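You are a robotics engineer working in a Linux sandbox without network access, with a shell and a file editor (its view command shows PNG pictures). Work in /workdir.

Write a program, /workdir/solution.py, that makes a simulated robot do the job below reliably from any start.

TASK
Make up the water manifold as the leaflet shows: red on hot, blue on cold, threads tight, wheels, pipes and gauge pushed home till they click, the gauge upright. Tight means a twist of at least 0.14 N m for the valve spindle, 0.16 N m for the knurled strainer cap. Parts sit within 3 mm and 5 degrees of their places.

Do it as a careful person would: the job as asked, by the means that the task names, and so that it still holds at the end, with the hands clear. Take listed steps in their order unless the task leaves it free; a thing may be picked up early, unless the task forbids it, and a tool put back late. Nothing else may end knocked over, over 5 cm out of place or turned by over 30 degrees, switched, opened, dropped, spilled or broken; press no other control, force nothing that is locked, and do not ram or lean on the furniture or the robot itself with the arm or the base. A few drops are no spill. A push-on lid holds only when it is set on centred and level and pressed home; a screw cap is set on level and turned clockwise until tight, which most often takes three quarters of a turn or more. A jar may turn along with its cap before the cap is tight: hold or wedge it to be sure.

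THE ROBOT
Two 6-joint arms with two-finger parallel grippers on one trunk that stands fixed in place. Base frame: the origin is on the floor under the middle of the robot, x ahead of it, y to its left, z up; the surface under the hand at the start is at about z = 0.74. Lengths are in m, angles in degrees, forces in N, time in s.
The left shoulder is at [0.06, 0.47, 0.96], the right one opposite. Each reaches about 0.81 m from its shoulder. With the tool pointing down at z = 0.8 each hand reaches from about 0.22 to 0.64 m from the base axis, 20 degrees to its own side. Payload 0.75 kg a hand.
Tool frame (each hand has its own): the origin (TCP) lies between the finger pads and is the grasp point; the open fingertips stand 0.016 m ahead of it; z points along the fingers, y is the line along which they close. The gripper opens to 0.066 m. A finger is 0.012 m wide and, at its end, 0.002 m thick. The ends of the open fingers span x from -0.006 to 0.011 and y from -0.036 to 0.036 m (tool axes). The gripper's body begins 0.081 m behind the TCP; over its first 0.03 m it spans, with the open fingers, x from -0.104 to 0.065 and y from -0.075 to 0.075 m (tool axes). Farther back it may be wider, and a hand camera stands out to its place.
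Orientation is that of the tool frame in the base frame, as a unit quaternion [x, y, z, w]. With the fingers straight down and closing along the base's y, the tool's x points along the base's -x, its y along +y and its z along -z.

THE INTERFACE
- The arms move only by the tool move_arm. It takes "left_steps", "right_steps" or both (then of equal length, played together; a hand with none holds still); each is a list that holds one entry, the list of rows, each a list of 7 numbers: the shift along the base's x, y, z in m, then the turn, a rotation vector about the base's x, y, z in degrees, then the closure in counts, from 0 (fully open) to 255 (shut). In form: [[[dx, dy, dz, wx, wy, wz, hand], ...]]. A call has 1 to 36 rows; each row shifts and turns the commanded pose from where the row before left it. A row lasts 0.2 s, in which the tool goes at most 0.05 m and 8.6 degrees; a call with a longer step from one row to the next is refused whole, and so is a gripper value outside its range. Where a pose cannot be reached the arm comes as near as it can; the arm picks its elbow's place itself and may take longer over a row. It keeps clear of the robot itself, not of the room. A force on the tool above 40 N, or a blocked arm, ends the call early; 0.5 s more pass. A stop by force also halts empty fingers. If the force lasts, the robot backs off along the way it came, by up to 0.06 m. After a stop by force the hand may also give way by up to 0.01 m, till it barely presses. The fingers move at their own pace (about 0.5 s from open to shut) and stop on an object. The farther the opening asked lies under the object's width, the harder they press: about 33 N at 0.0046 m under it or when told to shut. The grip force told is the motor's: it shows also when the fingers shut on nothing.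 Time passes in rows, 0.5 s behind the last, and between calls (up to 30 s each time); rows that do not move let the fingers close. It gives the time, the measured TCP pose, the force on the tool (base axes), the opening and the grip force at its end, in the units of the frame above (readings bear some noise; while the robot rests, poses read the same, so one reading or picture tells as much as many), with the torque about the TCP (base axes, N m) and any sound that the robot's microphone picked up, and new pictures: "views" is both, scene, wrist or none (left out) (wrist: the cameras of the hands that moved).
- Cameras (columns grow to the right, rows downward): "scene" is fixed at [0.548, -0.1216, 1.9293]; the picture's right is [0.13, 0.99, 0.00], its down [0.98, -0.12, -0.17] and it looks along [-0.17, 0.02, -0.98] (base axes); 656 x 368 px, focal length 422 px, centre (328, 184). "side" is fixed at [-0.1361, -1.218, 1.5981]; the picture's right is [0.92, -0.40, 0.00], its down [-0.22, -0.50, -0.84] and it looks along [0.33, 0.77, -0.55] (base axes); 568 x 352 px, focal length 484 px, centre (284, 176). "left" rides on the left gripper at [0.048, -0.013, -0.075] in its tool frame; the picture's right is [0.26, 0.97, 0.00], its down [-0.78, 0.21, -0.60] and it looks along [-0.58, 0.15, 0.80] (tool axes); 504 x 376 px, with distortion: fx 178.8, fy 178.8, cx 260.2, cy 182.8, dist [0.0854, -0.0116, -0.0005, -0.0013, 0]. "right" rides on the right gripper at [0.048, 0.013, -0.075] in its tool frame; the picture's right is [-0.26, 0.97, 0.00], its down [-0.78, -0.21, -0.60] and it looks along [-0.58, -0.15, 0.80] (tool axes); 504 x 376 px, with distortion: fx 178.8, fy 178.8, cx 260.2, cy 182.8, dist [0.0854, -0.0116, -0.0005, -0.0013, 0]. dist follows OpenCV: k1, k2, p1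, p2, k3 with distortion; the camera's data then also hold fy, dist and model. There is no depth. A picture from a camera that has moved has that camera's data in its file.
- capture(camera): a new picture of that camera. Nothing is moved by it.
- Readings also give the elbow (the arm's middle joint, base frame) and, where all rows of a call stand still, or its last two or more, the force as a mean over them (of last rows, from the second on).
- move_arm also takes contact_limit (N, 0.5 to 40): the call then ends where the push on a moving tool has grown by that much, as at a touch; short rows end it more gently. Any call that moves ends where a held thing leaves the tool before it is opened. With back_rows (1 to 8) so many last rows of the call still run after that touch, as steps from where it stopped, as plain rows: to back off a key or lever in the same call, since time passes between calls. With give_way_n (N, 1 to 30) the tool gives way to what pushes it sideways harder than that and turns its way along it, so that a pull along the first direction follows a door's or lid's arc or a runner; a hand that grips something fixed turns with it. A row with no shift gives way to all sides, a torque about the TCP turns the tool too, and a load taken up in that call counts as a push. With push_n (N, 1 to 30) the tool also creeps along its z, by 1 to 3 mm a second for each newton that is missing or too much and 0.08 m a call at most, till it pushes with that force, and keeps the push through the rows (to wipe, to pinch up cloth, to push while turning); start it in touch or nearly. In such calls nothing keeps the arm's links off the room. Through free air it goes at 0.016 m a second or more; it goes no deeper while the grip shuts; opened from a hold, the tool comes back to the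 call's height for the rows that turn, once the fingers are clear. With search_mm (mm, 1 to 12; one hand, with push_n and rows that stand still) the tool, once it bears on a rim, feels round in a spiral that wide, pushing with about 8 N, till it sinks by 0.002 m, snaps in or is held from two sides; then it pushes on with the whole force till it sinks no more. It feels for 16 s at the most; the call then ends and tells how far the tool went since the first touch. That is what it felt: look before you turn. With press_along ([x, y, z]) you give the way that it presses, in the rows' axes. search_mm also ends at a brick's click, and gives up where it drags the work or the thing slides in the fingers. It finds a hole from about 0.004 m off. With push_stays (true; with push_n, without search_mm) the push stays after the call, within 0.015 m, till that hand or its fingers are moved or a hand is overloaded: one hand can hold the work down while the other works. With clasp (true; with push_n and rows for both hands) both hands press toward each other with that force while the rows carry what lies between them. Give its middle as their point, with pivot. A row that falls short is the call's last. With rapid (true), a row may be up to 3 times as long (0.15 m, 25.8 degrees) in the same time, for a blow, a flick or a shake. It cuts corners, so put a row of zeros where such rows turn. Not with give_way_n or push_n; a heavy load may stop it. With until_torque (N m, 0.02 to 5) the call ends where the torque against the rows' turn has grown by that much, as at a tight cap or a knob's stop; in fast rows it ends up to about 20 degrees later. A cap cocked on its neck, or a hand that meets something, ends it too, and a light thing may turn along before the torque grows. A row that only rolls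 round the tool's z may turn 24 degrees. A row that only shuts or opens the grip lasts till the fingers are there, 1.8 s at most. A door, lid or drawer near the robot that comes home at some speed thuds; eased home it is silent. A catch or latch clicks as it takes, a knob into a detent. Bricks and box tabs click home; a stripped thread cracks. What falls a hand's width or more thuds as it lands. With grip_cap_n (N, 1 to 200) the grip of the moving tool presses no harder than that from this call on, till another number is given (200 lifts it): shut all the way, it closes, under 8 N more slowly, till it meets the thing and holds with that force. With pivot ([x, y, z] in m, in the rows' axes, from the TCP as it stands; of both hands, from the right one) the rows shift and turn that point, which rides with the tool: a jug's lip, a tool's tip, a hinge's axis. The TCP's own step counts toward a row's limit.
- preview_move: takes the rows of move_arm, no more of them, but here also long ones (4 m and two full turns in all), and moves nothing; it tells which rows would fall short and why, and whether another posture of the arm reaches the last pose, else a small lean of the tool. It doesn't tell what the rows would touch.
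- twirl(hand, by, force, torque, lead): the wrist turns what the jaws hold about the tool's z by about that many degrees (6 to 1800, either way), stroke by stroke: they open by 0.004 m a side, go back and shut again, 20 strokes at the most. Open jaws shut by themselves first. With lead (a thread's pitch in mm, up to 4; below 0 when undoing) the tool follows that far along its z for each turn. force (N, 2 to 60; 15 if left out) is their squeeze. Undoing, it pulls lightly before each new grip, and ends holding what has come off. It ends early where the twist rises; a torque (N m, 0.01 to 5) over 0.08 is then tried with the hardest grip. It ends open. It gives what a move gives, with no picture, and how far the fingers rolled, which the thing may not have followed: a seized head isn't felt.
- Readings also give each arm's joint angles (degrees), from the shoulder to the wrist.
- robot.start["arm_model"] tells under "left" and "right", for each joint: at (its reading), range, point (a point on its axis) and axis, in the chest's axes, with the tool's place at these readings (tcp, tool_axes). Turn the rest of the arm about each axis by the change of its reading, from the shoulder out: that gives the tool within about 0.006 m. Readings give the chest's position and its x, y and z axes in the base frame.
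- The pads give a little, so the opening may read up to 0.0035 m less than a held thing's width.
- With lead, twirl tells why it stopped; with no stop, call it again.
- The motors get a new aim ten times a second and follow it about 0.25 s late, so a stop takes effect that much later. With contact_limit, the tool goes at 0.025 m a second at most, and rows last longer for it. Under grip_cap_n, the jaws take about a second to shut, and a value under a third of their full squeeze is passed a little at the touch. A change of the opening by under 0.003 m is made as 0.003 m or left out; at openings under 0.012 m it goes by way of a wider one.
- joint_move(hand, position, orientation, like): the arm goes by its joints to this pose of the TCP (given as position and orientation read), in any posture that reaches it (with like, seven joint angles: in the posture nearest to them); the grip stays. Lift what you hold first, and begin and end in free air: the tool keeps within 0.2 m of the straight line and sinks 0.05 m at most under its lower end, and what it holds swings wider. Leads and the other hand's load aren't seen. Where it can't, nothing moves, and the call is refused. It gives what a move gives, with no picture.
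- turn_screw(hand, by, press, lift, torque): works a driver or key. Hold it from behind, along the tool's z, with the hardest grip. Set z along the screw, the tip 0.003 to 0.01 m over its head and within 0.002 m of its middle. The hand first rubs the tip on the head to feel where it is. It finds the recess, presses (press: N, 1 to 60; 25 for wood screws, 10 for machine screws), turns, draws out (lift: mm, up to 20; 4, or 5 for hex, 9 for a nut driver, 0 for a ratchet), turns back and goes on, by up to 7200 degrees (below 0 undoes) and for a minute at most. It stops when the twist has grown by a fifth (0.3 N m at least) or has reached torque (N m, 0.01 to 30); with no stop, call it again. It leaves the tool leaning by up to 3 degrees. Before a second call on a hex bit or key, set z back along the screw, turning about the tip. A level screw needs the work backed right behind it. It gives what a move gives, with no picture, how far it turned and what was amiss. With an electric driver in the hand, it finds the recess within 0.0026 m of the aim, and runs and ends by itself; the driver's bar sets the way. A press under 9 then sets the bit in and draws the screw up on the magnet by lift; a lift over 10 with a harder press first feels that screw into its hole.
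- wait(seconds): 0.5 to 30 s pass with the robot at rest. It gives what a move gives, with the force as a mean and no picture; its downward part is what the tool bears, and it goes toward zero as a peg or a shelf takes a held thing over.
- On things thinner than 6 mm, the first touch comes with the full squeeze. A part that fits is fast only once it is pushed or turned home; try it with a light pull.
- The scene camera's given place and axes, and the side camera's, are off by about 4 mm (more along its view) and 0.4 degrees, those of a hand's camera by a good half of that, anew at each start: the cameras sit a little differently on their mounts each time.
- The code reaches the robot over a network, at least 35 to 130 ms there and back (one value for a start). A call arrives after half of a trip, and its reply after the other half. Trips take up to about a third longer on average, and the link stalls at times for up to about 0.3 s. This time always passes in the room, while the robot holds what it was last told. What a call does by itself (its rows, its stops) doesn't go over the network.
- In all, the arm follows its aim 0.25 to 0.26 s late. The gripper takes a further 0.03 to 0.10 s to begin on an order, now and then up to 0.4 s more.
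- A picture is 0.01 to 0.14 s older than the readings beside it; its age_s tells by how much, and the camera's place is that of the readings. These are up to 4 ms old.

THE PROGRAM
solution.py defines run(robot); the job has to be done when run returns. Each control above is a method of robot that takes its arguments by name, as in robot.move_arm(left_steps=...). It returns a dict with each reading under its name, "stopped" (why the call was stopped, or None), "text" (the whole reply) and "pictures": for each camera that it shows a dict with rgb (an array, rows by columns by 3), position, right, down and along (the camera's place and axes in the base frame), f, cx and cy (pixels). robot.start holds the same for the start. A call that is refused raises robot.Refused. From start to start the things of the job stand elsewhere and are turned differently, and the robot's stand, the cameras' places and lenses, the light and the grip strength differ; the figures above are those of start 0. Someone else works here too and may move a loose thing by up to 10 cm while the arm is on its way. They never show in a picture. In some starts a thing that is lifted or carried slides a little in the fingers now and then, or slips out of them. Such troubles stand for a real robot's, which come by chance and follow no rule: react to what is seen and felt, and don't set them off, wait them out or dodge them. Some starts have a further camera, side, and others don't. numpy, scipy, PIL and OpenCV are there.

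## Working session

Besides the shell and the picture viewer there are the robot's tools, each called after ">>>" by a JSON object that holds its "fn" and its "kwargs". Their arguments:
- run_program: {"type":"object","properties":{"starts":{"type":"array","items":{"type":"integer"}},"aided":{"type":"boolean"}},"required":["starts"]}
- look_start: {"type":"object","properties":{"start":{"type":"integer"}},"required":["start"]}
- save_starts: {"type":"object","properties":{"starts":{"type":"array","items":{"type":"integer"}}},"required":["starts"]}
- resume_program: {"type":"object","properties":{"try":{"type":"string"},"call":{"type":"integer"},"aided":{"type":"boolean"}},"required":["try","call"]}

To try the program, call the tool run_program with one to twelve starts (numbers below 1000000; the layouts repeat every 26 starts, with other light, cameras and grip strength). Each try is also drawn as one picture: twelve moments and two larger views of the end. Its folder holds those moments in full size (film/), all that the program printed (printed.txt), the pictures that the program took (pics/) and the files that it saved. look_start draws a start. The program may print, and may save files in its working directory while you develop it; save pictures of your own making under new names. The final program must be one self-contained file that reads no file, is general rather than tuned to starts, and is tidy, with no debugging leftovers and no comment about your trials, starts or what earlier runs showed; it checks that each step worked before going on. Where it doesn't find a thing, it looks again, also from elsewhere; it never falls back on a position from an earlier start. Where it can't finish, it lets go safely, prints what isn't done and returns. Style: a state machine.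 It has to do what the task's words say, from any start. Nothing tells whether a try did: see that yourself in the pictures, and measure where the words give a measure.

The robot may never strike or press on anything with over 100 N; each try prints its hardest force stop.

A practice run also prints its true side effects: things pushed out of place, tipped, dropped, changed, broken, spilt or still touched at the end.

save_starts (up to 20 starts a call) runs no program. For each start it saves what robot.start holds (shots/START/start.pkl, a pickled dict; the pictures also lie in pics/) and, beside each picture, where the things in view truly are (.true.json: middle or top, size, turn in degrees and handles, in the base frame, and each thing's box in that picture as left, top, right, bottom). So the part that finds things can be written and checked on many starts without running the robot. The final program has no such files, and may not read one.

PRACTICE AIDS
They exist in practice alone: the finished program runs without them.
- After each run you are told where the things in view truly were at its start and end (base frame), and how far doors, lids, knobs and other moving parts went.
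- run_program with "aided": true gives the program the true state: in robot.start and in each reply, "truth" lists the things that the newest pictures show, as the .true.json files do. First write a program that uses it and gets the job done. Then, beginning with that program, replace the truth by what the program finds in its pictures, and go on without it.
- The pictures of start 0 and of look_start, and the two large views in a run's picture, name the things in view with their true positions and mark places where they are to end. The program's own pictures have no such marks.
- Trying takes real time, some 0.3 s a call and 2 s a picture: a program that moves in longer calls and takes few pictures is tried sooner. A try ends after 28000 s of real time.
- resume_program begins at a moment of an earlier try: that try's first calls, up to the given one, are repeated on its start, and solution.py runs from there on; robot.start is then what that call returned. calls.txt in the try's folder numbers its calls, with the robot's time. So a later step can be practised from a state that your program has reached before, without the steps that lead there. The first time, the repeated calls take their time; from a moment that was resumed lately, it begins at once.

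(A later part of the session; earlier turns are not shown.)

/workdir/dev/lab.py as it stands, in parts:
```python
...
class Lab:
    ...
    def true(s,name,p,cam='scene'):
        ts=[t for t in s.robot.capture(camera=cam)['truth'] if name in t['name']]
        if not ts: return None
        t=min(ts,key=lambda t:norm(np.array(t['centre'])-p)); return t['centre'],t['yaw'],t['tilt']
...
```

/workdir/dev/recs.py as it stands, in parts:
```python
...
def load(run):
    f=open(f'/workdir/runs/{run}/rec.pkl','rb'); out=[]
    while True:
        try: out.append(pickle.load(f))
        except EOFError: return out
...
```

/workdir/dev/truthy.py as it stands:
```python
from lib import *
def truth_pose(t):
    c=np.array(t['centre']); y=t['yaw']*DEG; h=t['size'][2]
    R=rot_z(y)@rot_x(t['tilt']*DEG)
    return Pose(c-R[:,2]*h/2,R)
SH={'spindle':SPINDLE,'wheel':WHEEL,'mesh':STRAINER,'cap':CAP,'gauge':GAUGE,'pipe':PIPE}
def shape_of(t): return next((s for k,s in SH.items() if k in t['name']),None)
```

```bash
cd /workdir; cat src/m3_shape.py src/m4_vision.py
```

```text
# ---------------------------------------------------------------- shapes (drawn in mm)

def polygon(sides, radius, phase=0.0):
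    a = phase * DEG + np.arange(sides) * 2 * np.pi / sides
    return radius * np.c_[np.cos(a), np.sin(a)]


def rectangle(x0, x1, y0, y1):
    return np.array([[x0, y0], [x1, y0], [x1, y1], [x0, y1]], float)


class Solid:
    """An upright cylinder or prism in its own frame. `shows` names the edges that a camera can make out."""

    def __init__(self, z0, z1, section, at=(0, 0, 0), axes=np.eye(3), shows='foot side top', rings=()):
        self.frame = Pose(np.array(at) * MM, axes)
        self.z0, self.z1, self.shows = z0 * MM, z1 * MM, shows
        self.radius = section * MM if np.isscalar(section) else None
        self.outline = (polygon(12, section) if self.radius else section) * MM
        self.rings = [(r * MM, z * MM) for r, z in rings]

    def planes(self):
        """Twelve side planes and two end planes, as outward normals and offsets."""
        along = np.roll(self.outline, -1, 0) - self.outline
        normals = np.c_[along[:, 1], -along[:, 0]] / np.linalg.norm(along, axis=1)[:, None]
        sides = np.c_[normals, np.zeros(len(normals)), (normals * self.outline).sum(1)]
        planes = np.vstack([np.resize(sides, (12, 4)), [0, 0, 1, self.z1], [0, 0, -1, -self.z0]])
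        normals = planes[:, :3] @ self.frame.R.T
        return np.c_[normals, planes[:, 3] + normals @ self.frame.p]

    def creases(self, step):
        """Points and tangents on the edges that do not depend on where the camera is."""
        found = [np.zeros((0, 6))]
        ends = [z for z, name in ((self.z0, 'foot'), (self.z1, 'top')) if name in self.shows]
        for r, z in self.rings + [(self.radius, z) for z in ends if self.radius]:
            around = polygon(max(12, int(2 * np.pi * r / step)), 1, 3)
            found.append(np.c_[r * around, np.full(len(around), z), -around[:, 1], around[:, 0], 0 * around[:, 0]])
        if not self.radius:
            for a, b in zip(self.outline, np.roll(self.outline, -1, 0)):
                found += [segment(np.r_[a, z], np.r_[b, z], step) for z in ends]
                if 'side' in self.shows:
                    found.append(segment(np.r_[a, self.z0], np.r_[a, self.z1], step))
        return self.placed(np.vstack(found))

    def silhouette(self, eye, step):
        e = self.frame.local(eye)
        if not self.radius or 'side' not in self.shows or np.hypot(e[0], e[1]) <= self.radius:
            return np.zeros((0, 6))
        spread = np.arccos(self.radius / np.hypot(e[0], e[1]))
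        feet = [self.radius * np.array([np.cos(a), np.sin(a)]) for a in (heading(e) - spread, heading(e) + spread)]
        return self.placed(np.vstack([segment(np.r_[f, self.z0], np.r_[f, self.z1], step) for f in feet]))

    def placed(self, samples):
        return np.c_[self.frame.apply(samples[:, :3]), samples[:, 3:] @ self.frame.R.T]

    def corners(self):
        return self.frame.apply(np.vstack([np.c_[self.outline, np.full(len(self.outline), z)]
                                           for z in (self.z0, self.z1)]))


def segment(a, b, step):
    n = max(1, int(round(norm(b - a) / step)))
    return np.c_[a + (np.arange(n)[:, None] + 0.5) / n * (b - a), np.tile(unit(b - a), (n, 1))]


def behind(points, eye, planes, margin):
    """Which points lie behind one of the convex bodies, each grown by the margin, as seen from the eye."""
    room = planes[..., 3] + margin - planes[..., :3] @ eye
    rate = np.einsum('bpi,ni->nbp', planes[..., :3], points - eye, optimize=True)
    t = room / np.where(np.abs(rate) < 1e-12, 1e-12, rate)
    enter = np.where(rate < 0, t, 0).max(2)
    leave = np.where(rate >= 0, t, 1).min(2)
    return (np.minimum(leave, 1) > np.maximum(enter, 0)).any(1)


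class Shape:
    """A thing made of solids: gives its visible edges and how far points are from it."""

    def __init__(self, solids, step=2.0):
        self.solids, self.step = solids, step * MM
        self.planes = np.array([s.planes() for s in solids])
        self.creases = np.vstack([s.creases(self.step) for s in solids])
        self.corners = np.vstack([s.corners() for s in solids])
        self.low, self.high = self.corners.min(0), self.corners.max(0)

    def edges(self, eye):
        samples = np.vstack([self.creases] + [s.silhouette(eye, self.step) for s in self.solids])
        return samples[~behind(samples[:, :3], eye, self.planes, -0.15 * MM)]

    def distance(self, points, up_to):
        """The least distance of the points from the shape; anything over up_to reads as up_to."""
        points = points[((points > self.low - up_to) & (points < self.high + up_to)).all(1)]
        if not len(points):
            return up_to
        depth = (points @ self.planes[..., :3].reshape(-1, 3).T).reshape(len(points), -1, 14) - self.planes[..., 3]
        flank, end = depth[..., :12].max(2), depth[..., 12:].max(2)
        outside = np.hypot(np.maximum(flank, 0), np.maximum(end, 0))
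        return min(up_to, float((outside + np.minimum(np.maximum(flank, end), 0)).min()))


TOWARD_ROBOT = rot_y(-np.pi / 2)
ALONG_BAR = rot_x(-np.pi / 2)
VALVE_Y = (0, -65, -145, -210)
GAUGE_Y, STRAINER_Y = -277, -345
BAR_Z, BOSS_TOP, STRAINER_TOP, OUTLET_X = 45, 78, 89.2, -45.3
PLATE = (-34.6, 44.2, -379.3, 49.5)
PLATE_TOP = 2.8


def manifold_solids():
    solids = [Solid(0, PLATE_TOP, rectangle(*PLATE), shows='top'),
              Solid(BAR_Z, BOSS_TOP - 0.3, 10.9, (0, GAUGE_Y, 0), shows='side', rings=[(10.4, 78), (7.4, 78)]),
              Solid(24, STRAINER_TOP, 19.9, (0, STRAINER_Y, 0), rings=[(12.3, STRAINER_TOP)])]
    for y in VALVE_Y:
        solids += [Solid(BAR_Z, BOSS_TOP - 0.3, 14.9, (0, y, 0), shows='side', rings=[(14.4, 78), (10.55, 78)]),
                   Solid(0, -OUTLET_X, 12.4, (0, y, BAR_Z), TOWARD_ROBOT, 'side top', [(8, -OUTLET_X)]),
                   Solid(39.4, 42, 12.8, (0, y, BAR_Z), TOWARD_ROBOT, 'foot top')]
    for y0, y1 in ((-97, 33), (STRAINER_Y, -115)):
        solids += [Solid(y0, y1, polygon(8, 16), (0, 0, BAR_Z), ALONG_BAR, 'foot side'),
                   Solid(y1 - 2, y1 + 6, polygon(6, 17.5), (0, 0, BAR_Z), ALONG_BAR)]
    solids += [Solid(PLATE_TOP, 37, rectangle(-18, 18, -7.5, 7.5), (0, y, 0), shows='foot side')
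               for y in (-32, -178, -308)]
    solids += [Solid(0, PLATE_TOP + 0.2, rectangle(-33.3, -21.5, -20.5, 20.5), (0, y, 0), shows='top')
               for y in (-35.4, -178.8)]
    return solids


MANIFOLD = Shape(manifold_solids(), 3.5)

# A part's origin is the middle of the end that goes in first; its z points back out of the hole.
SPINDLE = Shape([Solid(0.8, 12, 8.9, shows='foot side'), Solid(12, 27, polygon(6, 13.8, 30)),
                 Solid(27, 32, 7.7, shows='side top'), Solid(32, 45.6, 3.4, shows='side top')], 1.5)
WHEEL = Shape([Solid(5, 19.3, polygon(8, 18.85, 22.5), shows='foot top'), Solid(0, 22, 7, shows='')], 1.5)
STRAINER = Shape([Solid(0, 53.5, 11.5, shows='foot side', rings=[(10.45, 55)]), Solid(53, 55, 9, shows='')], 1.5)
CAP = Shape([Solid(0, 24, 19.7, shows='foot side', rings=[(18.1, 26)]), Solid(24, 26, 17, shows='')])
GAUGE = Shape([Solid(26.4, 45, 24.85, rings=[(22.35, 45.1)]), Solid(0, 26.4, 6.8, shows='')])
PIPE = Shape([Solid(0, 77.5, 7.5, shows='foot side'), Solid(77.5, 106, 10.5)], 2.5)

# A finger, slice by slice from its tip: z, from x, to x, inner face, outer face.
FINGER = np.array([[16, -3, 8, 0, 2.5], [8, -5, 10, 0, 5], [0, -7, 12, 0, 7], [-10, -10.5, 15, 0.5, 10],
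                   [-20, -14, 18, 1, 13], [-30, -18, 21, 2, 17], [-40, -22, 24.5, 3, 21],
                   [-52, -26, 30, 3.5, 23], [-64, -28, 32, 4, 24], [-81, -24, 27, 5, 24]]) * MM


def finger_points(opening, sign):
    z, x0, x1, y0, y1 = FINGER.T
    return np.vstack([np.c_[x, sign * (y + opening / 2), z] for x in (x0, (x0 + x1) / 2, x1) for y in (y0, y1)])


def finger_planes(opening):
    """Both fingers as convex bodies, for working out what they hide."""
    hull = ConvexHull(finger_points(opening, 1)).equations * [1, 1, 1, -1]
    return np.array([hull, hull * [1, -1, 1, 1]])


def box_points(x0, x1, y0, y1, z0, z1, step=11):
    points = lattice(*(np.linspace(a, b, int((b - a) / step) + 2) for a, b in ((x0, x1), (y0, y1), (z0, z1))))
    return points[((points == [x0, y0, z0]) | (points == [x1, y1, z1])).any(1)] * MM


def finger_skin():
    rings = []
    for z in np.r_[16, 12, 8, 4, 0, np.arange(-6, -82, -7.5)] * MM:
        x0, x1, y0, y1 = (np.interp(-z, -FINGER[:, 0], column) for column in FINGER.T[1:])
        rings.append(lattice(np.linspace(x0, x1, int((x1 - x0) / (7 * MM)) + 2), [y0, y1], [z]))
        rings.append(lattice([x0, x1], [(y0 + y1) / 2], [z]))
    return np.vstack(rings)


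FINGER_SKIN = finger_skin()
HAND_SKIN = np.vstack([box_points(-25, 25, -75, 75, -120, -81), box_points(-104, -25, -21, 21, -125, -75),
                       box_points(25, 62, -28, 28, -100, -65), box_points(-35, 35, -35, 35, -235, -120, 24)])


def hand_points(opening):
    """Points all over the hand, in the tool frame, and the room that each of them needs."""
    finger = FINGER_SKIN + Y * opening / 2
    need = np.interp(-finger[:, 2], [-4 * MM, 40 * MM], [0.5 * MM, 3.5 * MM])
    return np.vstack([finger, finger * [1, -1, 1], HAND_SKIN]), np.r_[need, need, np.full(len(HAND_SKIN), 5 * MM)]
# ---------------------------------------------------------------- cameras and edge fitting

def given_pose(picture):
    axes = np.array([picture['right'], picture['down'], picture['along']], float).T
    return Pose(picture['position'], to_matrix(to_vector(axes)))


class View:
    """A picture, the camera's pose and, for a hand camera, the hand that shows in it."""

    def __init__(self, picture, pose, tool=None, opening=None):
        self.rgb = np.asarray(picture['rgb'])
        self.image = self.rgb.astype(np.float32)
        self.pose, self.tool, self.opening = pose, tool, opening
        self.focal = np.array([picture['f'], picture.get('fy', picture['f'])], float)
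        self.centre = np.array([picture['cx'], picture['cy']]) - 0.5
        self.lens = np.array(picture.get('dist', np.zeros(5)), float)
        self.fingers = finger_planes(opening) if tool else None

    def project(self, points):
        c = self.pose.local(points)
        x, y = (c[..., i] / np.maximum(c[..., 2], 1e-3) for i in (0, 1))
        k1, k2, p1, p2, _ = self.lens
        r2 = np.minimum(x * x + y * y, 4.0)
        g = 1 + k1 * r2 + k2 * r2 * r2
        bent = np.stack([x * g + 2 * p1 * x * y + p2 * (r2 + 2 * x * x),
                         y * g + p1 * (r2 + 2 * y * y) + 2 * p2 * x * y], -1)
        return bent * self.focal + self.centre

    def framed(self, points, border=4):
        pixels, size = self.project(points), np.array(self.rgb.shape[1::-1])
        return (self.pose.local(points)[..., 2] > 0.02) & ((pixels > border) & (pixels < size - 1 - border)).all(-1)

    def shows(self, points, others=()):
        """Which points are in the picture and not behind the fingers or the other (shape, pose) pairs."""
        seen = self.framed(points)
        if self.tool and seen.any():
            seen[seen] = ~behind(self.tool.local(points[seen]), self.tool.local(self.pose.p), self.fingers, 0.8 * MM)
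        for shape, pose in others:
            if seen.any():
                seen[seen] = ~behind(pose.local(points[seen]), pose.local(self.pose.p), shape.planes, -0.15 * MM)
        return seen

    def outline(self, shape, pose, others=()):
        """The shape's visible edge points and their tangents, in the shape's frame."""
        samples = shape.edges(pose.local(self.pose.p))
        samples = samples[self.shows(pose.apply(samples[:, :3]), others)]
        ray = pose.local(self.pose.p) - samples[:, :3]
        end_on = np.abs((ray * samples[:, 3:]).sum(1)) > 0.97 * np.linalg.norm(ray, axis=1)
        return samples[~end_on]

    def normals(self, samples, pose):
        points = pose.apply(samples[:, :3])
        pixels = self.project(points)
        t = self.project(points + samples[:, 3:] @ pose.R.T * 1e-4) - pixels
        return points, pixels, t[:, ::-1] * [-1, 1] / np.maximum(np.linalg.norm(t, axis=1), 1e-9)[:, None]

    def sample(self, pixels, image=None):
        pixels = pixels.astype(np.float32)
        return cv2.remap(self.image if image is None else image, pixels[..., 0], pixels[..., 1], cv2.INTER_CUBIC,
                         borderMode=cv2.BORDER_REPLICATE)

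    def nearest_edges(self, pixels, normals, spread):
        """How far along its normal each pixel has the likeliest edge, and how clear that choice is."""
        reach = np.ceil(2.5 * spread + 1)
        t = np.arange(-reach - 0.5, reach + 0.6, 0.5)
        across = pixels[:, None] + t[:, None] * normals[:, None]
        along = (normals[:, ::-1] * [-0.8, 0.8])[:, None]
        profile = sum(self.sample(across + k * along) for k in (-1, 0, 1)) / 3
        step = np.linalg.norm(profile[:, 2:] - profile[:, :-2], axis=2) / (0.35 + profile[:, 1:-1].mean(2) / 200)
        before, here, after = step[:, :-2], step[:, 1:-1], step[:, 2:]
        place = t[2:-2] + np.clip(0.25 * (before - after) / np.minimum(before - 2 * here + after, -1e-6), -1, 1)
        vote = ((here >= before) & (here > after)) * np.minimum(here, 40) ** 2 * np.exp(-0.5 * (place / spread) ** 2)
        best = np.arange(len(pixels)), vote.argmax(1)
        return place[best], vote[best] / (vote.sum(1) + 72)


def nudged(pose, x):
    return Pose(pose.p + x[:3], to_matrix(x[3:]) @ pose.R)


def difference(pose, base):
    return np.r_[pose.p - base.p, to_vector(pose.R @ base.R.T)]


class Fit:
    """A fitted pose, the share of its edges that the pictures bear out, and what they tell about it."""

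    def __init__(self, pose, score=0.0, count=0, information=np.zeros((6, 6))):
        self.pose, self.score, self.count, self.information = pose, score, count, information


def fit_edges(views, shape, pose, doubt, spreads=(3, 2, 1.5, 1, 1), others=(), expected=None):
    """Moves the pose till the shape's edges lie on those in the views. doubt: covariance about the expected pose."""
    prior, expected = np.linalg.inv(doubt), expected or pose
    for k, spread in enumerate(spreads):
        if k % 3 == 0:
            outlines = [view.outline(shape, pose, others) for view in views]
            if sum(map(len, outlines)) < 12:
                return Fit(pose)
        slopes, gaps, weights = [], [], []
        for view, samples in zip(views, outlines):
            if len(samples):
                points, pixels, normals = view.normals(samples, pose)
                gap, weight = view.nearest_edges(pixels, normals, spread)
                shift = ((view.project(points + 1e-5 * np.eye(3)[:, None]) - pixels) * normals).sum(2).T / 1e-5
                slopes.append(np.c_[shift, np.cross(points - pose.p, shift)])
                gaps.append(gap)
                weights.append(weight)
        slope, gap, weight = np.vstack(slopes), np.concatenate(gaps), np.concatenate(weights)
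        x = np.zeros(6)
        for _ in range(4):
            trust = 0.5 * weight / (spread ** 2 + 2.25 * (slope @ x - gap) ** 2)
            information = slope.T @ (slope * trust[:, None])
            x = np.linalg.solve(information + prior, slope.T @ (trust * gap) - prior @ difference(pose, expected))
        pose = nudged(pose, x)
    return Fit(pose, float(np.mean(weight * (np.abs(slope @ x - gap) < 0.9))), len(gap), information)


def doubt_of(shift, turn, axes=np.eye(3)):
    """Covariance of a pose from its spread along and about the given axes (mm, degrees)."""
    spread = np.r_[np.broadcast_to(shift, 3) * MM, np.broadcast_to(turn, 3) * DEG]
    frame = np.kron(np.eye(2), axes)
    return frame @ np.diag(spread ** 2) @ frame.T


def edge_maps(view, blur):
    """For eight directions, how much the picture changes along that direction rather than across it."""
    smooth = cv2.GaussianBlur(view.image, (0, 0), 0.8)
    gx, gy = cv2.Sobel(smooth, cv2.CV_32F, 1, 0) / 8, cv2.Sobel(smooth, cv2.CV_32F, 0, 1) / 8
    xx, xy, yy = (gx * gx).sum(2), (gx * gy).sum(2), (gy * gy).sum(2)
    size = [np.sqrt(np.maximum(c * c * xx + 2 * c * s * xy + s * s * yy, 0)) for c, s in polygon(16, 1)[:8]]
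    return np.array([cv2.GaussianBlur(np.clip((size[k] - size[k - 4]) / 15, -1, 1).astype(np.float32), (0, 0), blur)
                     for k in range(8)])


def edge_scores(view, maps, samples, pose, moved):
    """How well the edge samples match the picture in each of the moved copies of their points."""
    normals = view.normals(samples, pose)[2]
    direction = np.round(np.arctan2(normals[:, 1], normals[:, 0]) / np.pi * 8).astype(int) % 8
    pixels = np.clip(np.round(view.project(moved)).astype(int), 0, np.array(maps.shape[:0:-1]) - 1)
    return maps[direction, pixels[..., 1], pixels[..., 0]].mean(-1)


class Plan:
    """A view redrawn as seen from straight above, true to scale at one height."""

    def __init__(self, view, z, low, high, cell):
        self.z, self.low, self.cell = z, np.array(low[:2], float), cell
        xs, ys = (np.arange(low[i], high[i], cell) for i in (0, 1))
        self.points = lattice(xs, ys, [z]).reshape(len(xs), len(ys), 3)
        self.image = np.clip(view.sample(view.project(self.points)), 0, 255)
        self.valid = view.framed(self.points, 1)

    def place(self, row, column):
        return np.r_[self.low + np.array([row, column]) * self.cell, self.z]

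    def blobs(self, mask, least):
        """The points of each patch of the mask that covers at least that area, the largest first."""
        count, labels, stats, _ = cv2.connectedComponentsWithStats((mask & self.valid).astype(np.uint8))
        found = [self.points[labels == k] for k in range(1, count) if stats[k, 4] * self.cell ** 2 >= least]
        return sorted(found, key=len, reverse=True)


def main_direction(points):
    return np.linalg.svd(points - points.mean(0), full_matrices=False)[2][0]


def disc(radius):
    return cv2.getStructuringElement(cv2.MORPH_ELLIPSE, (2 * int(radius) + 1,) * 2)


# ---------------------------------------------------------------- calibration

TABLE_Z = 0.74
BENCH_LOW, BENCH_HIGH = (0.2, -0.72), (0.8, 0.62)


def find_manifold(view):
    """The manifold's pose from the overhead picture: its brass bar first, then its edges."""
    plan = Plan(view, TABLE_Z + 0.055, BENCH_LOW, BENCH_HIGH, 2 * MM)
    red, green, blue = cv2.split(plan.image)
    brassy = (green - blue) / (red + 10)
    mask = (brassy > np.median(brassy) + 0.16) & (green > 0.66 * red)
    mask = cv2.morphologyEx(mask.astype(np.uint8), cv2.MORPH_CLOSE, np.ones((1, 19), np.uint8)) > 0
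    maps, best = edge_maps(view, 1.0), Fit(None)
    for bar in plan.blobs(mask, 0.002)[:2]:
        axes = rot_z(wrap(heading(main_direction(bar)) - np.pi / 2, np.pi))
        pose = Pose(bar.mean(0) * [1, 1, 0] + axes @ [0, 0.168, TABLE_Z], axes)
        samples = view.outline(MANIFOLD, pose)[::2]
        shifts = lattice(np.arange(-12, 13, 3), np.arange(-120, 121, 3), [0]) * MM @ axes.T
        scores = edge_scores(view, maps, samples, pose, pose.apply(samples[:, :3]) + shifts[:, None])
        fit = fit_edges([view], MANIFOLD, pose.shifted(shifts[scores.argmax()]),
                        doubt_of([8, 8, 0.5], [0.1, 0.1, 3]), (2, 2, 1.5, 1, 1))
        best = max(best, fit, key=lambda f: f.score)
    return best.pose if best.score > 0.25 else None


class Calibration:
    """Joint offsets, hand camera mounts and the manifold's pose, from all that the hands have seen of it."""

    ARM_SPREAD = np.r_[np.radians([1, 1, 1, 4, 4, 4]), [3 * MM] * 3, [0.3 * DEG] * 3]
    MANIFOLD_SPREAD = np.r_[8 * MM, 8 * MM, 0.7 * MM, 0.02 * DEG, 0.02 * DEG, 0.3 * DEG]

    def __init__(self, arms, manifold):
        self.arms, self.first, self.manifold = arms, manifold, manifold
        self.x = np.zeros(30)
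        self.sightings = []

    def span(self, side):
        return slice(6, 18) if side == 'left' else slice(18, 30)

    def camera(self, side, q, given):
        x = self.x[self.span(side)]
        mount = nudged(forward(side, q).inv() @ given, x[6:])
        return forward(side, q + x[:6]) @ mount

    def view(self, arm, picture):
        view = View(picture, self.camera(arm.side, arm.q, given_pose(picture)), arm.tool, arm.opening)
        view.source = arm.side, arm.q.copy(), given_pose(picture)
        return view

    def seen_count(self, side):
        return sum(source[0] == side for source, _, _ in self.sightings)

    def wobble(self, view, shift, turn):
        """Covariance of the manifold's pose that comes of a camera off by so many mm and degrees."""
        lever = np.eye(6)
        lever[:3, 3:] = np.cross(np.eye(3), self.manifold.p - view.pose.p).T
        return lever @ doubt_of(shift, turn) @ lever.T

    def guesses(self, view):
        """Poses of the manifold that match the view if the wrist is read up to 8 degrees wrong."""
        samples = view.outline(MANIFOLD, self.manifold)[::3]
        if len(samples) < 20:
            return []
        maps, points = edge_maps(view, 2.0), self.manifold.apply(samples[:, :3])
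        turns = Rotation.from_rotvec(lattice(*[np.radians(np.arange(-8, 8.1, 1))] * 3)).as_matrix()
        found = []
        for pivot in (view.pose.p, view.tool.p - view.tool.axis * HAND):
            moved = pivot + (points - pivot) @ turns.transpose(0, 2, 1)
            order = np.argsort(-edge_scores(view, maps, samples, self.manifold, moved))
            found += [self.manifold.turned(turns[k], pivot) for k in order[[0, 6]]]
        return found

    def sight(self, view, others=()):
        """Fits the manifold in a hand camera's view and learns from it."""
        known = self.seen_count(view.source[0])
        if known < 2:
            fits = [fit_edges([view], MANIFOLD, guess, self.wobble(view, 8, 4), (4, 3, 3, 2, 2, 1.5, 1, 1), others)
                    for guess in [self.manifold] + self.guesses(view)]
            fit = max(fits, key=lambda f: f.score)
        elif known < 5:
            fit = fit_edges([view], MANIFOLD, self.manifold, self.wobble(view, 4, 2), (5, 4, 3, 2, 1.5, 1, 1), others)
        else:
            fit = fit_edges([view], MANIFOLD, self.manifold, self.wobble(view, 1, 0.4), (2.5, 2, 1.5, 1, 1), others)
        if fit.score < 0.42 or fit.count < 120:
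            return None
        doubt = np.linalg.inv(fit.information + np.eye(6)) + self.wobble(view, 0.25, 0.08)
        self.sightings.append((view.source, view.pose.inv() @ fit.pose, np.linalg.inv(doubt)))
        self.solve()
        return fit

    def solve(self):
        prior = np.r_[self.MANIFOLD_SPREAD, self.ARM_SPREAD, self.ARM_SPREAD] ** -2
        for k in range(4):
            normal, pull = np.diag(prior), -prior * self.x
            for (side, q, given), seen, weight in self.sightings:
                camera, span = self.camera(side, q, given), self.span(side)
                tool, axes, points = chain(side, q + self.x[span][:6])
                where = camera @ seen
                slope = np.zeros((6, 30))
                slope[:, :6] = -np.eye(6)
                slope[:, span] = np.vstack([np.c_[np.cross(axes, where.p - points), axes],
                                            np.c_[tool.R.T, np.zeros((3, 3))],
                                            np.c_[np.cross(tool.R.T, where.p - camera.p), tool.R.T]]).T
                miss = difference(where, self.manifold)
                weight = weight / (1 + (k > 1) * miss @ weight @ miss / 40)
                normal += slope.T @ weight @ slope
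                pull -= slope.T @ weight @ miss
            self.x += np.linalg.solve(normal, pull)
            self.manifold = nudged(self.first, self.x[:6])
        for side, arm in self.arms.items():
            arm.offset = self.x[self.span(side)][:6].copy()
```

```bash
cd /workdir; cat src/m5_plan.py dev/lab.py; cat exp/e9.py
```

```text
# ---------------------------------------------------------------- planning

PAD = np.array([2.5, 0, 8]) * MM
STAND = Shape([Solid(0, 830, rectangle(-200, 205, -620, 620))] + [Solid(0, 1000, 75, (60, y, 0)) for y in (-470, 470)],
              500)


class Terrain:
    """The height of whatever stands on the bench, grown by several margins to tell clearances quickly."""

    CELL, LOW, SIZE = 2 * MM, np.array([0.0, -0.9]), np.array([500, 900])
    MARGINS = np.array([0, 2, 4, 8, 14, 24], np.float32) * MM

    def __init__(self, things):
        top = np.full(self.SIZE, TABLE_Z, np.float32)
        for shape, pose in things:
            for solid, planes in zip(shape.solids, shape.planes):
                self.add(top, pose.apply(solid.corners()), planes[:, :3] @ pose.R.T, planes[:, 3], pose.p)
        self.levels = np.stack([cv2.dilate(top, disc(round(m / self.CELL))) for m in self.MARGINS], -1)

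    def cells(self, points):
        return np.clip(np.round((points[..., :2] - self.LOW) / self.CELL).astype(int), 0, self.SIZE - 1)

    def add(self, top, corners, normals, offsets, origin):
        (i0, j0), (i1, j1) = self.cells(corners.min(0)), self.cells(corners.max(0)) + 1
        places = self.LOW + lattice(np.arange(i0, i1), np.arange(j0, j1)) * self.CELL
        slope = np.where(np.abs(normals[:, 2]) < 1e-6, 1e-6, normals[:, 2])
        z = (offsets + 0.4 * MM + normals @ origin - places @ normals[:, :2].T) / slope
        roof, floor = z[:, slope > 0].min(1), z[:, slope < 0].max(1)
        patch = top[i0:i1, j0:j1]
        np.maximum(patch, np.where(roof > floor, roof, 0).reshape(patch.shape), out=patch, casting='unsafe')

    def clearance(self, points):
        cells = self.cells(points)
        above = points[..., 2:].astype(np.float32) - self.levels[cells[..., 0], cells[..., 1]]
        return np.minimum(above, self.MARGINS).max(-1)

    def slack(self, tools, opening):
        """How much more room than they need the fingertips have, and the rest of the hand."""
        points, need = hand_points(opening)
        spare = self.clearance(tools.apply(points)) - need
        tips = points[:, 2] > -8 * MM
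        return spare[..., tips].min(-1), spare[..., ~tips].min(-1)


def strain(q):
    """The cost of a posture: a straight elbow or wrist and joints near their ends make the arm imprecise."""
    q = np.degrees(q)
    room = np.minimum(q - np.degrees(JOINT_MIN), np.degrees(JOINT_MAX) - q).min(-1)
    cost = sum(np.maximum(short, 0) ** 2 for short in (
        (58 - q[..., 2]) / 13, (26 - np.abs(q[..., 4])) / 7, (14 - room) / 4,
        (np.abs(q[..., 4]) - 85) / 10, (np.abs(q[..., 3]) - 100) / 50, (q[..., 2] - 150) / 8))
    bad = np.isnan(cost) | (q[..., 2] < 28) | (np.abs(q[..., 4]) < 9) | (room < 6)
    return np.where(bad, np.inf, cost)


def reach_cost(side, sweeps):
    """For each row of tool poses: the strain of going through them, and the posture to begin in."""
    q = postures(side, sweeps)
    jump = np.abs(np.diff(q, axis=1)).max((1, 3), initial=0)
    cost = np.where(jump < 45 * DEG, strain(q).max(1), np.inf)
    best = np.arange(len(q)), cost.argmin(1)
    return cost[best], q[:, 0][best]


def room_cost(terrain, sweeps, opening):
    """For each row of tool poses: the cost of how near the hand comes to things."""
    cost = []
    for i in range(0, len(sweeps.p), 100):
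        tips, rest = (spare.min(1) for spare in terrain.slack(sweeps[i:i + 100], opening))
        cost.append(np.where(np.minimum(tips, rest) > 0, 2 * np.exp(-tips / (2 * MM)) + 6 * np.exp(-rest / (5 * MM)),
                             np.inf))
    return np.concatenate(cost + [np.zeros(0)])


def sweep_cost(side, sweeps, terrain, opening, wanted=True):
    cost, q = reach_cost(side, sweeps)
    possible = np.isfinite(cost) & wanted
    cost[~possible] = np.inf
    cost[possible] += room_cost(terrain, sweeps[possible], opening)
    return cost, q


def route(side, start, goal, terrain, opening, load):
    """Stations from one posture to another between which the hand and its load (points) keep clear."""
    lift = np.radians([0, -7, 4, 0, 0, 0])
    points, need = hand_points(opening)
    points, need = np.vstack([points[::2], load]), np.r_[need[::2], np.zeros(len(load))]

    def spare(q):
        return (terrain.clearance(forward(side, q).apply(points)) - need).min(-1)

    ends = spare(np.array([start, goal]))
    best = -np.inf, None
    for up, down in sorted(lattice(range(6), range(6)).tolist(), key=lambda k: sum(k) + 0.1 * abs(k[0] - k[1])):
        stations = [start + up * lift] * bool(up) + [goal + down * lift] * bool(down) + [goal]
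        way = np.vstack([np.linspace(a, b, int(np.abs(b - a).max() / (2 * DEG)) + 3)
                         for a, b in zip([start] + stations, stations)])
        places = forward(side, way).p
        eased = [end - 3 * MM + 0.15 * np.linalg.norm(places - p, axis=1) for end, p in zip(ends, places[[0, -1]])]
        margin = (spare(way) - np.minimum(np.minimum(*eased), 18 * MM)).min()
        if margin >= 0:
            return stations
        best = max(best, (margin, stations), key=lambda b: b[0])
    if best[0] < -12 * MM:
        raise Trouble(f'no free way for the {side} arm')
    return best[1]
import pickle, time, sys, re
from truthy import *
np.set_printoptions(precision=1,suppress=True,linewidth=200)
class Recorder:
    def __init__(s,robot,n=0):
        s._r=robot; s.start=robot.start; s.Refused=robot.Refused; s._f=open('rec.pkl','wb'); s.n=n; pickle.dump(('start',{},robot.start),s._f); s.truth=robot.start.get('truth',[])
    def __getattr__(s,name):
        def call(**k):
            s.n+=1
            try: r=getattr(s._r,name)(**k)
            except s.Refused as e:
                s.n-=1; pickle.dump((name,k,str(e)),s._f); print('  refused',name,str(e)[:150]); raise
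            s.last=r; pickle.dump((name,k,r),s._f); s._f.flush()
            if r.get('truth'): s.truth=r['truth']
            return r
        return call
KNOWN=('t:','left_','right_','chest','left joints','right joints','stops so far')
def extra(r): return [l[:230] for l in r['text'].split('\n') if not l.startswith(KNOWN)]
def safe(f,*a,**k):
    try: return f(*a,**k)
    except Trouble as e: print('  trouble',e)
def park_q(side): return inverse(side,Pose(SHOULDER[side]*[0,1.1,0]+[0.22,0,1.03],tool_axes(0,10*DEG)),np.zeros(6))
class Lab:
    def __init__(s,robot,state=None):
        if state:
            d=pickle.load(open(state,'rb')); s.__dict__.update(d); s.robot=Recorder(robot,d['n'])
            for a in s.arms.values(): a.robot=s.robot
            return
        s.robot=Recorder(robot); s.arms={k:Arm(s.robot,k) for k in SIDES}; s.things=[]; s.skip=None; s.load=np.zeros((0,3))
        for a in s.arms.values(): a.swing(park_q(a.side))
        r=s.robot.capture(camera='scene'); pic=r['pictures']['scene']; s.cal=Calibration(s.arms,find_manifold(View(pic,given_pose(pic)))); s.note(r)
    def note(s,r): s.things=[(t['name'],shape_of(t),truth_pose(t)) for t in r['truth'] if shape_of(t)]
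    def save(s,name):
        s.robot.wait(seconds=0.5); d=dict(s.__dict__); d.pop('robot'); d['n']=s.robot.n
        for a in s.arms.values(): a.robot=None; a.reply=None
        pickle.dump(d,open(f'/workdir/dev/st_{name}.pkl','wb'))
        for a in s.arms.values(): a.robot=s.robot
        print('saved',name,'at call',s.robot.n)
    def terrain(s):
        return Terrain([(STAND,Pose()),(MANIFOLD,s.cal.manifold)]+[(sh,p) for k,(n,sh,p) in enumerate(s.things) if k!=s.skip])
    def transit(s,a,q):
        for st in route(a.side,a.q+a.offset,q,s.terrain(),a.opening,s.load): a.swing(st-a.offset)
    def look(s,a):
        r=s.robot.capture(camera=a.side); v=s.cal.view(a,r['pictures'][a.side]); v.truth=r.get('truth',[]); return v
    def park(s,a): s.transit(a,park_q(a.side))
    def calibrate(s,a,n=7):
        c=lattice(np.arange(-330,1,55)*MM,np.radians(np.arange(-80,81,20)),np.radians([10,25,40,55]),np.radians([-120,-60,0,60,120,180]),[0.17,0.21])
        A=tool_axes(*c.T[1:4]); tgt=s.cal.manifold.apply(np.c_[0*c[:,0],c[:,0],0*c[:,0]+0.06])
        tools=Pose(tgt-(A@(np.array([0.048,0,-0.075])+c[:,4:]*unit([-0.3,0,1]))[...,None])[...,0],A)
        cost,q=reach_cost(a.side,tools[:,None]); ok=(cost<3)&(tools.p[:,2]>0.865)&(tools.p[:,0]<s.cal.manifold.p[0]+0.02)
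        ok[ok]=np.isfinite(room_cost(s.terrain(),tools[ok][:,None].shifted(-Z*0.035),0.066))
        c,q,cost=c[ok],q[ok],cost[ok]; w=np.array([2,2,2,1,1.5,.5])
        k=np.argmin(np.abs(c[:,0]+0.165)*10+np.abs(c[:,3])-c[:,4]*10+cost+np.abs(q[:,3])); chosen=[k]
        for _ in range(n-1): chosen.append(np.argmax(np.linalg.norm((q[:,None]-q[chosen])*w,axis=2).min(1)-0.1*cost))
        last=chosen.pop(0); out=[]
        while True:
            s.transit(a,q[last]); old=s.cal.manifold; f=s.cal.sight(s.look(a)); P=np.array([0,c[last,0],.06])
            out.append(None if f is None else (round(f.score,2),f.count,round(norm(f.pose.apply(P)-old.apply(P))*1000,1)))
            if not chosen: break
            last=min(chosen,key=lambda k:np.abs(q[k]-q[last]).max()); chosen.remove(last)
        print(a.side,out,np.degrees(a.offset),s.cal.x[s.cal.span(a.side)][6:9]*1000)
    def find(s,name,p): return min((k for k,t in enumerate(s.things) if name in t[0]),key=lambda k:norm(s.things[k][2].p-p))
    def true(s,name,p,cam='scene'):
        ts=[t for t in s.robot.capture(camera=cam)['truth'] if name in t['name']]
        if not ts: return None
        t=min(ts,key=lambda t:norm(np.array(t['centre'])-p)); return t['centre'],t['yaw'],t['tilt']
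    def refit(s,v,shape,pose,r=8):
        maps=edge_maps(v,1.2); sm=v.outline(shape,pose); sh=lattice(np.arange(-r,r+.1,1),np.arange(-r,r+.1,1),[0])*MM
        P=pose.shifted(sh[edge_scores(v,maps,sm,pose,pose.apply(sm[:,:3])+sh[:,None]).argmax()])
        return fit_edges([v],shape,P,doubt_of([3,3,1],[.5,.5,4]),others=[(MANIFOLD,s.cal.manifold)])
    def plan(s,a,k,z,width,thetas,leans,seat,spins=np.arange(0,360,15),depth=0.012):
        """grasp in the part frame, posture at the pick, spin at the seat, posture there"""
        s.skip=k; T=s.terrain(); part=s.things[k][2]
        c=lattice(np.radians(thetas),np.radians(leans),[0,np.pi]); A=tool_axes(*c.T); G=Pose(Z*z*MM-A@PAD,A); tools=part@G
        back=s.back(tools); c1,q1=sweep_cost(a.side,stack([tools.shifted(back*h) for h in (.06,.025,0)]+[tools.shifted(Z*.04)],1),T,width+0.018)
        best=(np.inf,)
        for i in np.argsort(c1)[:60]:
            if not np.isfinite(c1[i]): break
            at=seat@Pose(np.zeros(3),rot_z(np.radians(spins)))@G[i]
            c2,q2=sweep_cost(a.side,stack([at.shifted(seat.axis*h) for h in (.03,0,-depth)],1),T,width+0.008); j=c2.argmin()
            tot=c1[i]+2*c2[j]+s.taste(c[i])
            if tot<best[0]: best=(tot,G[i],q1[i],spins[j]*DEG,q2[j],c[i]/DEG,c1[i],c2[j])
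        if len(best)>1: print('plan',best[5],'spin',best[3]/DEG,round(best[6],1),round(best[7],1),best[2]/DEG,best[4]/DEG); return best[1:5]
    def taste(s,c): return c[2] if s.things[s.skip][1] is not PIPE else -c[2]
    def back(s,tools):
        y=tools.R[...,1]; return unit(Z-y*y[...,2:])
    def pick(s,a,k,G,q,width):
        s.skip=None; name,shape,part=s.things[k]; a.grip(width+0.018); s.transit(a,q); s.skip=k
        for h in (.025,0):
            f=s.refit(s.look(a),shape,part,8 if h else 2); print(' seen',round(f.score,2),(f.pose.p-part.p)*1000); part=f.pose
            tool=part@G
            if not h: a.go(tool.shifted(s.back(tool)*.005))
            a.go(tool.shifted(s.back(tool)*h),gain=0.7)
        print(' miss',(a.tool.p-tool.p)*1000); a.grip(0,grip_cap_n=200); before=a.tool; print(' open',a.opening,a.reply[a.side+'_grasp_force'])
        s.held=before.inv()@part; s.shape=shape; s.load=s.held.apply(shape.corners); a.go(a.tool.shifted(Z*.04))
    def inhand(s,a,v,others=(),wide=True):
        P=a.tool@s.held; c=P.apply((s.shape.low+s.shape.high)/2)
        f=fit_edges([v],s.shape,P,doubt_of([2,2,2],[3,4,3],a.tool.R),(4,3,2,1.5,1,1) if wide else (2,1.5,1,1),others=others); d=difference(f.pose,P); s.held=a.tool.inv()@f.pose
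        print(' inhand',round(f.score,2),f.count,d[:3]*1000,d[3:]/DEG); return f
    def aligned(s,a,seat,spin,wide=False):
        """tool pose that puts the held part on the seat's mouth"""
        v=s.look(a); f=s.inhand(a,v,[(MANIFOLD,s.cal.manifold)],wide)
        m=fit_edges([v],MANIFOLD,s.cal.manifold,s.cal.wobble(v,1,0.4),(4,3,2,1.5,1,1),[(s.shape,f.pose)]); S=m.pose@seat; s.M=m.pose
        print(' mani',round(m.score,2),m.count,(S.p-(s.cal.manifold@seat).p)*1000,'part in seat',S.local(f.pose.p)*1000,'tilt',round(angle_between(S.axis,f.pose.axis)/DEG,1)); s.view=v; s.fits=(f.pose,m.pose)
        pickle.dump((v,s.shape,f.pose,m.pose),open(f'al{s.robot.n}.pkl','wb'))
        return Pose(S.p,shortest_turn(f.pose.axis,S.axis)@f.pose.R)@s.held.inv(),S
    def hover(s,a,seat,spin,q,hs=(.012,.004)):
        s.inhand(a,s.look(a)); s.load=s.held.apply(s.shape.corners)
        S=s.cal.manifold@seat; tool=S@Pose(Z*.03,rot_z(spin))@s.held.inv(); s.transit(a,inverse(a.side,tool,q))
        for h in hs:
            goal,S=s.aligned(a,seat,spin); a.go(goal.shifted(S.axis*h),step=0.008)
        return s.aligned(a,seat,spin)
def push_offset(a,force,point):
    return jacobian(a.side,a.q+a.offset,point)[:3].T@force/STIFFNESS
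def say(a,tag,ref=None):
    r=a.reply or {}; print(tag,'p',(a.tool.p-(0 if ref is None else ref.p))*1000,'' if ref is None else to_vector(a.tool.R@ref.R.T)/DEG,'F',a.force,'Tz %.2f'%a.torque[2],'op %.1f'%(a.opening*1000),extra(r) if r else '')
def press(a,path,force,point_of=None,**o):
    qs=a.joints_along(path); cs=a.commands_along(qs)
    a.play([c+jacobian(a.side,q+a.offset,None if point_of is None else t.apply(point_of))[:3].T@force/STIFFNESS for c,q,t in zip(cs,qs,path)],**o)
def show(files,name='a',half=0.045,size=420):
    from recs import crop,grid,Image
    ims=[]
    for f in files:
        v,shape,P,M=pickle.load(open(f,'rb')); im,pr=crop(v,P.p,half,size)
        for sh,po,ot,col in ((shape,P,(MANIFOLD,M),(0,255,0)),(MANIFOLD,M,(shape,P),(255,0,255))):
            for u in pr(po.apply(v.outline(sh,po,[ot])[:,:3])): cv2.circle(im,tuple(np.round(u*8).astype(int).tolist()),8,col,-1,cv2.LINE_AA,3)
        ims.append(Image.fromarray(im))
    grid(ims,3).save(f'/workdir/v/{name}.png')
def stroke_plan(L,a,P,width,phase=None,span=120,leans=range(0,61,10)):
    c=lattice(np.radians(list(leans)),[0,np.pi],np.radians(np.arange(0,360,10)) if phase is None else phase+np.radians(np.arange(0,360,60)))
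    A=tool_axes(c[:,2,None]-np.radians(np.arange(0,span+1,10)),c[:,0,None],c[:,1,None]); tools=Pose(P-A@PAD,A)
    cost,q=sweep_cost(a.side,tools,L.terrain(),width+0.012); k=cost.argmin(); print('stroke',c[k]/DEG,round(cost[k],1),q[k]/DEG); return tools[k],q[k]

def resume(robot,name,n=None):
    L=Lab(robot,f'/workdir/dev/st_{name}.pkl')
    if n is not None:
        L.robot.n=n; r=L.robot.wait(seconds=0.5); L.load=np.zeros((0,3)); L.skip=None
        for a in L.arms.values(): a.read(r); a.command=None
    return L
from lab import *
from PIL import Image
def run(robot):
    L=resume(robot,'captight'); a=L.arms['right']; L.park(a); L.note(L.robot.capture(camera='scene')); L.skip=None
    for y in (-0.25,-0.12):
        L.transit(a,inverse('right',Pose([.645,y,.86],tool_axes(10*DEG,42*DEG)),np.zeros(6))); Image.fromarray(L.look(a).rgb).save(f'leaf{y}.png')
    seat=L.seat=Pose(np.array([0,-277,78])*MM); k=L.find('gauge',np.zeros(3))
    G,q1,spin,q2=L.plan(a,k,36,0.048,np.arange(0,360,15),[20,30,40],L.cal.manifold@seat,spins=np.array([-90.]),depth=0.012)
    L.pick(a,k,G,q1,0.048); g,S=L.hover(a,seat,spin,q2); L.goal,L.S=g,S; L.save('ghov')
    a.follow([g.shifted(Z*h*MM) for h in (2,0,-2)]); say(a,'down',g)
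    for F in (1,1,4,8,12,16):
        z=(a.tool.p-g.p)[2]; press(a,[g.shifted(Z*(z-1*MM))]*2,-Z*F,L.held.p); say(a,f'F{F}',g); print(L.true('gauge',S.p,'right'))
    z=(a.tool.p-g.p)[2]; T=g.shifted(Z*z).turned(rot_z(-12*DEG),S.p); a.go(T); say(a,'turned',T); print(L.true('gauge',S.p,'right'))
    a.follow([a.tool]); a.grip(0.064); a.go(a.tool.shifted(Z*.05)); L.load=np.zeros((0,3)); print('released',L.true('gauge',S.p,'right')); L.park(a); L.save('gauge')
    a=L.arms['left']; L.note(L.robot.capture(camera='scene')); seat=L.seat=Pose(np.array([OUTLET_X,0,45])*MM,TOWARD_ROBOT); k=L.find('red pipe',np.array([.4,.187,.75]))
    G,q1,spin,q2=L.plan(a,k,92,0.021,[90,270],[60,70,80,90],L.cal.manifold@seat,depth=0.025)
    L.pick(a,k,G,q1,0.021); g,S=L.hover(a,seat,spin,q2); L.goal,L.S=g,S; L.save('phov'); n=S.axis
    a.follow([g.shifted(n*h*MM) for h in (2,0,-2)]); say(a,'in',g)
    for F in (1,1,4,8,12,16,20):
        z=(a.tool.p-g.p)@n; press(a,[g.shifted(n*(z-2*MM))]*2,-n*F,L.held.p); say(a,f'F{F}',g)
    a.follow([a.tool]); a.grip(0.04); a.go(a.tool.shifted(Z*.05)); L.load=np.zeros((0,3)); print('released',L.true('pipe',S.p,'left')); L.save('pipe')
```

View /workdir/start0/pics/000_scene.png

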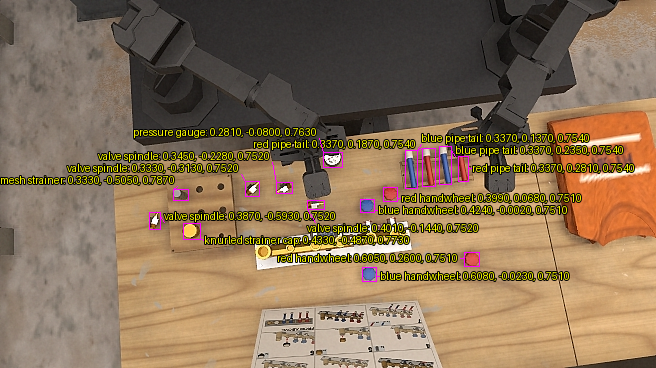

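View /workdir/start0/pics/000_side.png

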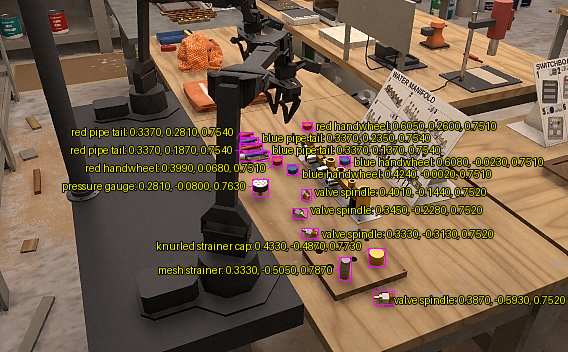

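```bash
cd /workdir; cat dev/truthy.py dev/recs.py; python - <<'E'
import json
d=json.load(open('shots/0/pics/000_scene.true.json')) if False else None
import glob
f=glob.glob('shots/0/**/*scene*.true.json',recursive=True)[0]
d=json.load(open(f))
for t in (d if isinstance(d,list) else d['things']): print(t)
E
ls v | head -80
```

```text
from lib import *
def truth_pose(t):
    c=np.array(t['centre']); y=t['yaw']*DEG; h=t['size'][2]
    R=rot_z(y)@rot_x(t['tilt']*DEG)
    return Pose(c-R[:,2]*h/2,R)
SH={'spindle':SPINDLE,'wheel':WHEEL,'mesh':STRAINER,'cap':CAP,'gauge':GAUGE,'pipe':PIPE}
def shape_of(t): return next((s for k,s in SH.items() if k in t['name']),None)
from dv import *
def load(run):
    f=open(f'/workdir/runs/{run}/rec.pkl','rb'); out=[]
    while True:
        try: out.append(pickle.load(f))
        except EOFError: return out
class FakeRobot:
    def __init__(s,start): s.start=start
def views_of(run):
    """calibrated wrist views with truth, scene views, calibration"""
    R=load(run); x,p,Rm=pickle.load(open(f'/workdir/runs/{run}/cal.pkl','rb'))
    arms={s:Arm(FakeRobot(R[0][2]),s) for s in SIDES}
    cal=Calibration(arms,Pose(p,Rm)); cal.x=x; cal.manifold=nudged(cal.first,x[:6])
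    for s,a in arms.items(): a.offset=x[cal.span(s)][:6].copy()
    out=[];scenes=[]
    for i,(n,k,r) in enumerate(R):
        if not isinstance(r,dict): continue
        if 'left_position' in r:
            for a in arms.values(): a.read(r)
        for c,pic in r.get('pictures',{}).items():
            if c in SIDES: v=cal.view(arms[c],pic); out.append(v)
            elif c=='scene': v=View(pic,given_pose(pic)); scenes.append(v)
            else: continue
            v.truth=r.get('truth',[]); v.call=i; v.run=run
    return out,scenes,cal
RUNS=['011_start0','012_start4','012_start6','012_start10','012_start21']
def crop(v,p,half_m,size=240,gamma=0.8):
    c=v.project(p); h=half_m/norm(p-v.pose.p)*v.focal[0]
    A=np.array([[2*h/size,0,c[0]-h],[0,2*h/size,c[1]-h]])
    im=cv2.warpAffine((255*(v.rgb/255.)**gamma).astype(np.uint8),A,(size,size),flags=cv2.INTER_CUBIC|cv2.WARP_INVERSE_MAP)
    return im,(lambda P:(v.project(P)-(c-h))*size/(2*h))
{'name': 'mesh strainer', 'centre': [0.333, -0.505, 0.787], 'size': [0.023, 0.023, 0.055], 'yaw': -75.0, 'tilt': 0, 'foot_top_z': [0.76, 0.815], 'box': [173, 189, 188, 200]}
{'name': 'valve spindle', 'centre': [0.387, -0.593, 0.752], 'size': [0.028, 0.024, 0.046], 'yaw': -112.0, 'tilt': 90, 'foot_top_z': [0.74, 0.764], 'box': [149, 212, 160, 229]}
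{'name': 'red handwheel', 'centre': [0.399, 0.068, 0.751], 'size': [0.038, 0.038, 0.022], 'yaw': 72.0, 'tilt': 0, 'foot_top_z': [0.74, 0.762], 'box': [383, 187, 397, 201]}
{'name': 'red pipe tail', 'centre': [0.337, 0.187, 0.754], 'size': [0.021, 0.021, 0.106], 'yaw': -90.0, 'tilt': 90, 'foot_top_z': [0.742, 0.766], 'box': [422, 148, 435, 186]}
{'name': 'valve spindle', 'centre': [0.333, -0.313, 0.752], 'size': [0.028, 0.024, 0.046], 'yaw': -141.0, 'tilt': 90, 'foot_top_z': [0.74, 0.764], 'box': [245, 181, 259, 196]}
{'name': 'red handwheel', 'centre': [0.605, 0.26, 0.751], 'size': [0.038, 0.038, 0.022], 'yaw': -49.0, 'tilt': 0, 'foot_top_z': [0.74, 0.762], 'box': [464, 252, 479, 266]}
{'name': 'red pipe tail', 'centre': [0.337, 0.281, 0.754], 'size': [0.021, 0.021, 0.106], 'yaw': -90.0, 'tilt': 90, 'foot_top_z': [0.742, 0.766], 'box': [458, 156, 468, 181]}
{'name': 'valve spindle', 'centre': [0.345, -0.228, 0.752], 'size': [0.028, 0.024, 0.046], 'yaw': 23.0, 'tilt': 90, 'foot_top_z': [0.74, 0.764], 'box': [276, 182, 292, 193]}
{'name': 'blue handwheel', 'centre': [0.608, -0.023, 0.751], 'size': [0.038, 0.038, 0.022], 'yaw': -150.0, 'tilt': 0, 'foot_top_z': [0.74, 0.762], 'box': [362, 267, 376, 281]}
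{'name': 'blue pipe tail', 'centre': [0.337, 0.137, 0.754], 'size': [0.021, 0.021, 0.106], 'yaw': -90.0, 'tilt': 90, 'foot_top_z': [0.742, 0.766], 'box': [405, 150, 417, 188]}
{'name': 'valve spindle', 'centre': [0.401, -0.144, 0.752], 'size': [0.028, 0.024, 0.046], 'yaw': 178.0, 'tilt': 90, 'foot_top_z': [0.74, 0.764], 'box': [307, 200, 324, 209]}
{'name': 'blue handwheel', 'centre': [0.424, -0.002, 0.751], 'size': [0.038, 0.038, 0.022], 'yaw': 32.0, 'tilt': 0, 'foot_top_z': [0.74, 0.762], 'box': [360, 199, 374, 212]}
{'name': 'blue pipe tail', 'centre': [0.337, 0.235, 0.754], 'size': [0.021, 0.021, 0.106], 'yaw': -90.0, 'tilt': 90, 'foot_top_z': [0.742, 0.766], 'box': [439, 146, 451, 184]}
{'name': 'knurled strainer cap', 'centre': [0.433, -0.487, 0.773], 'size': [0.04, 0.04, 0.026], 'yaw': -116.0, 'tilt': 0, 'foot_top_z': [0.76, 0.786], 'box': [183, 223, 200, 239]}
{'name': 'pressure gauge', 'centre': [0.281, -0.08, 0.763], 'size': [0.05, 0.05, 0.046], 'yaw': 68.0, 'tilt': 0, 'foot_top_z': [0.74, 0.786], 'box': [323, 152, 342, 167]}
a.png
b.png
c.png
d_cap.png
d_gauge.png
d_mesh.png
d_pipe.png
d_spindle.png
d_wheel.png
g0.png
g1.png
g2.png
p_cap.png
p_gauge.png
p_mesh.png
p_pipe.png
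p_spindle.png
p_wheel.png
```

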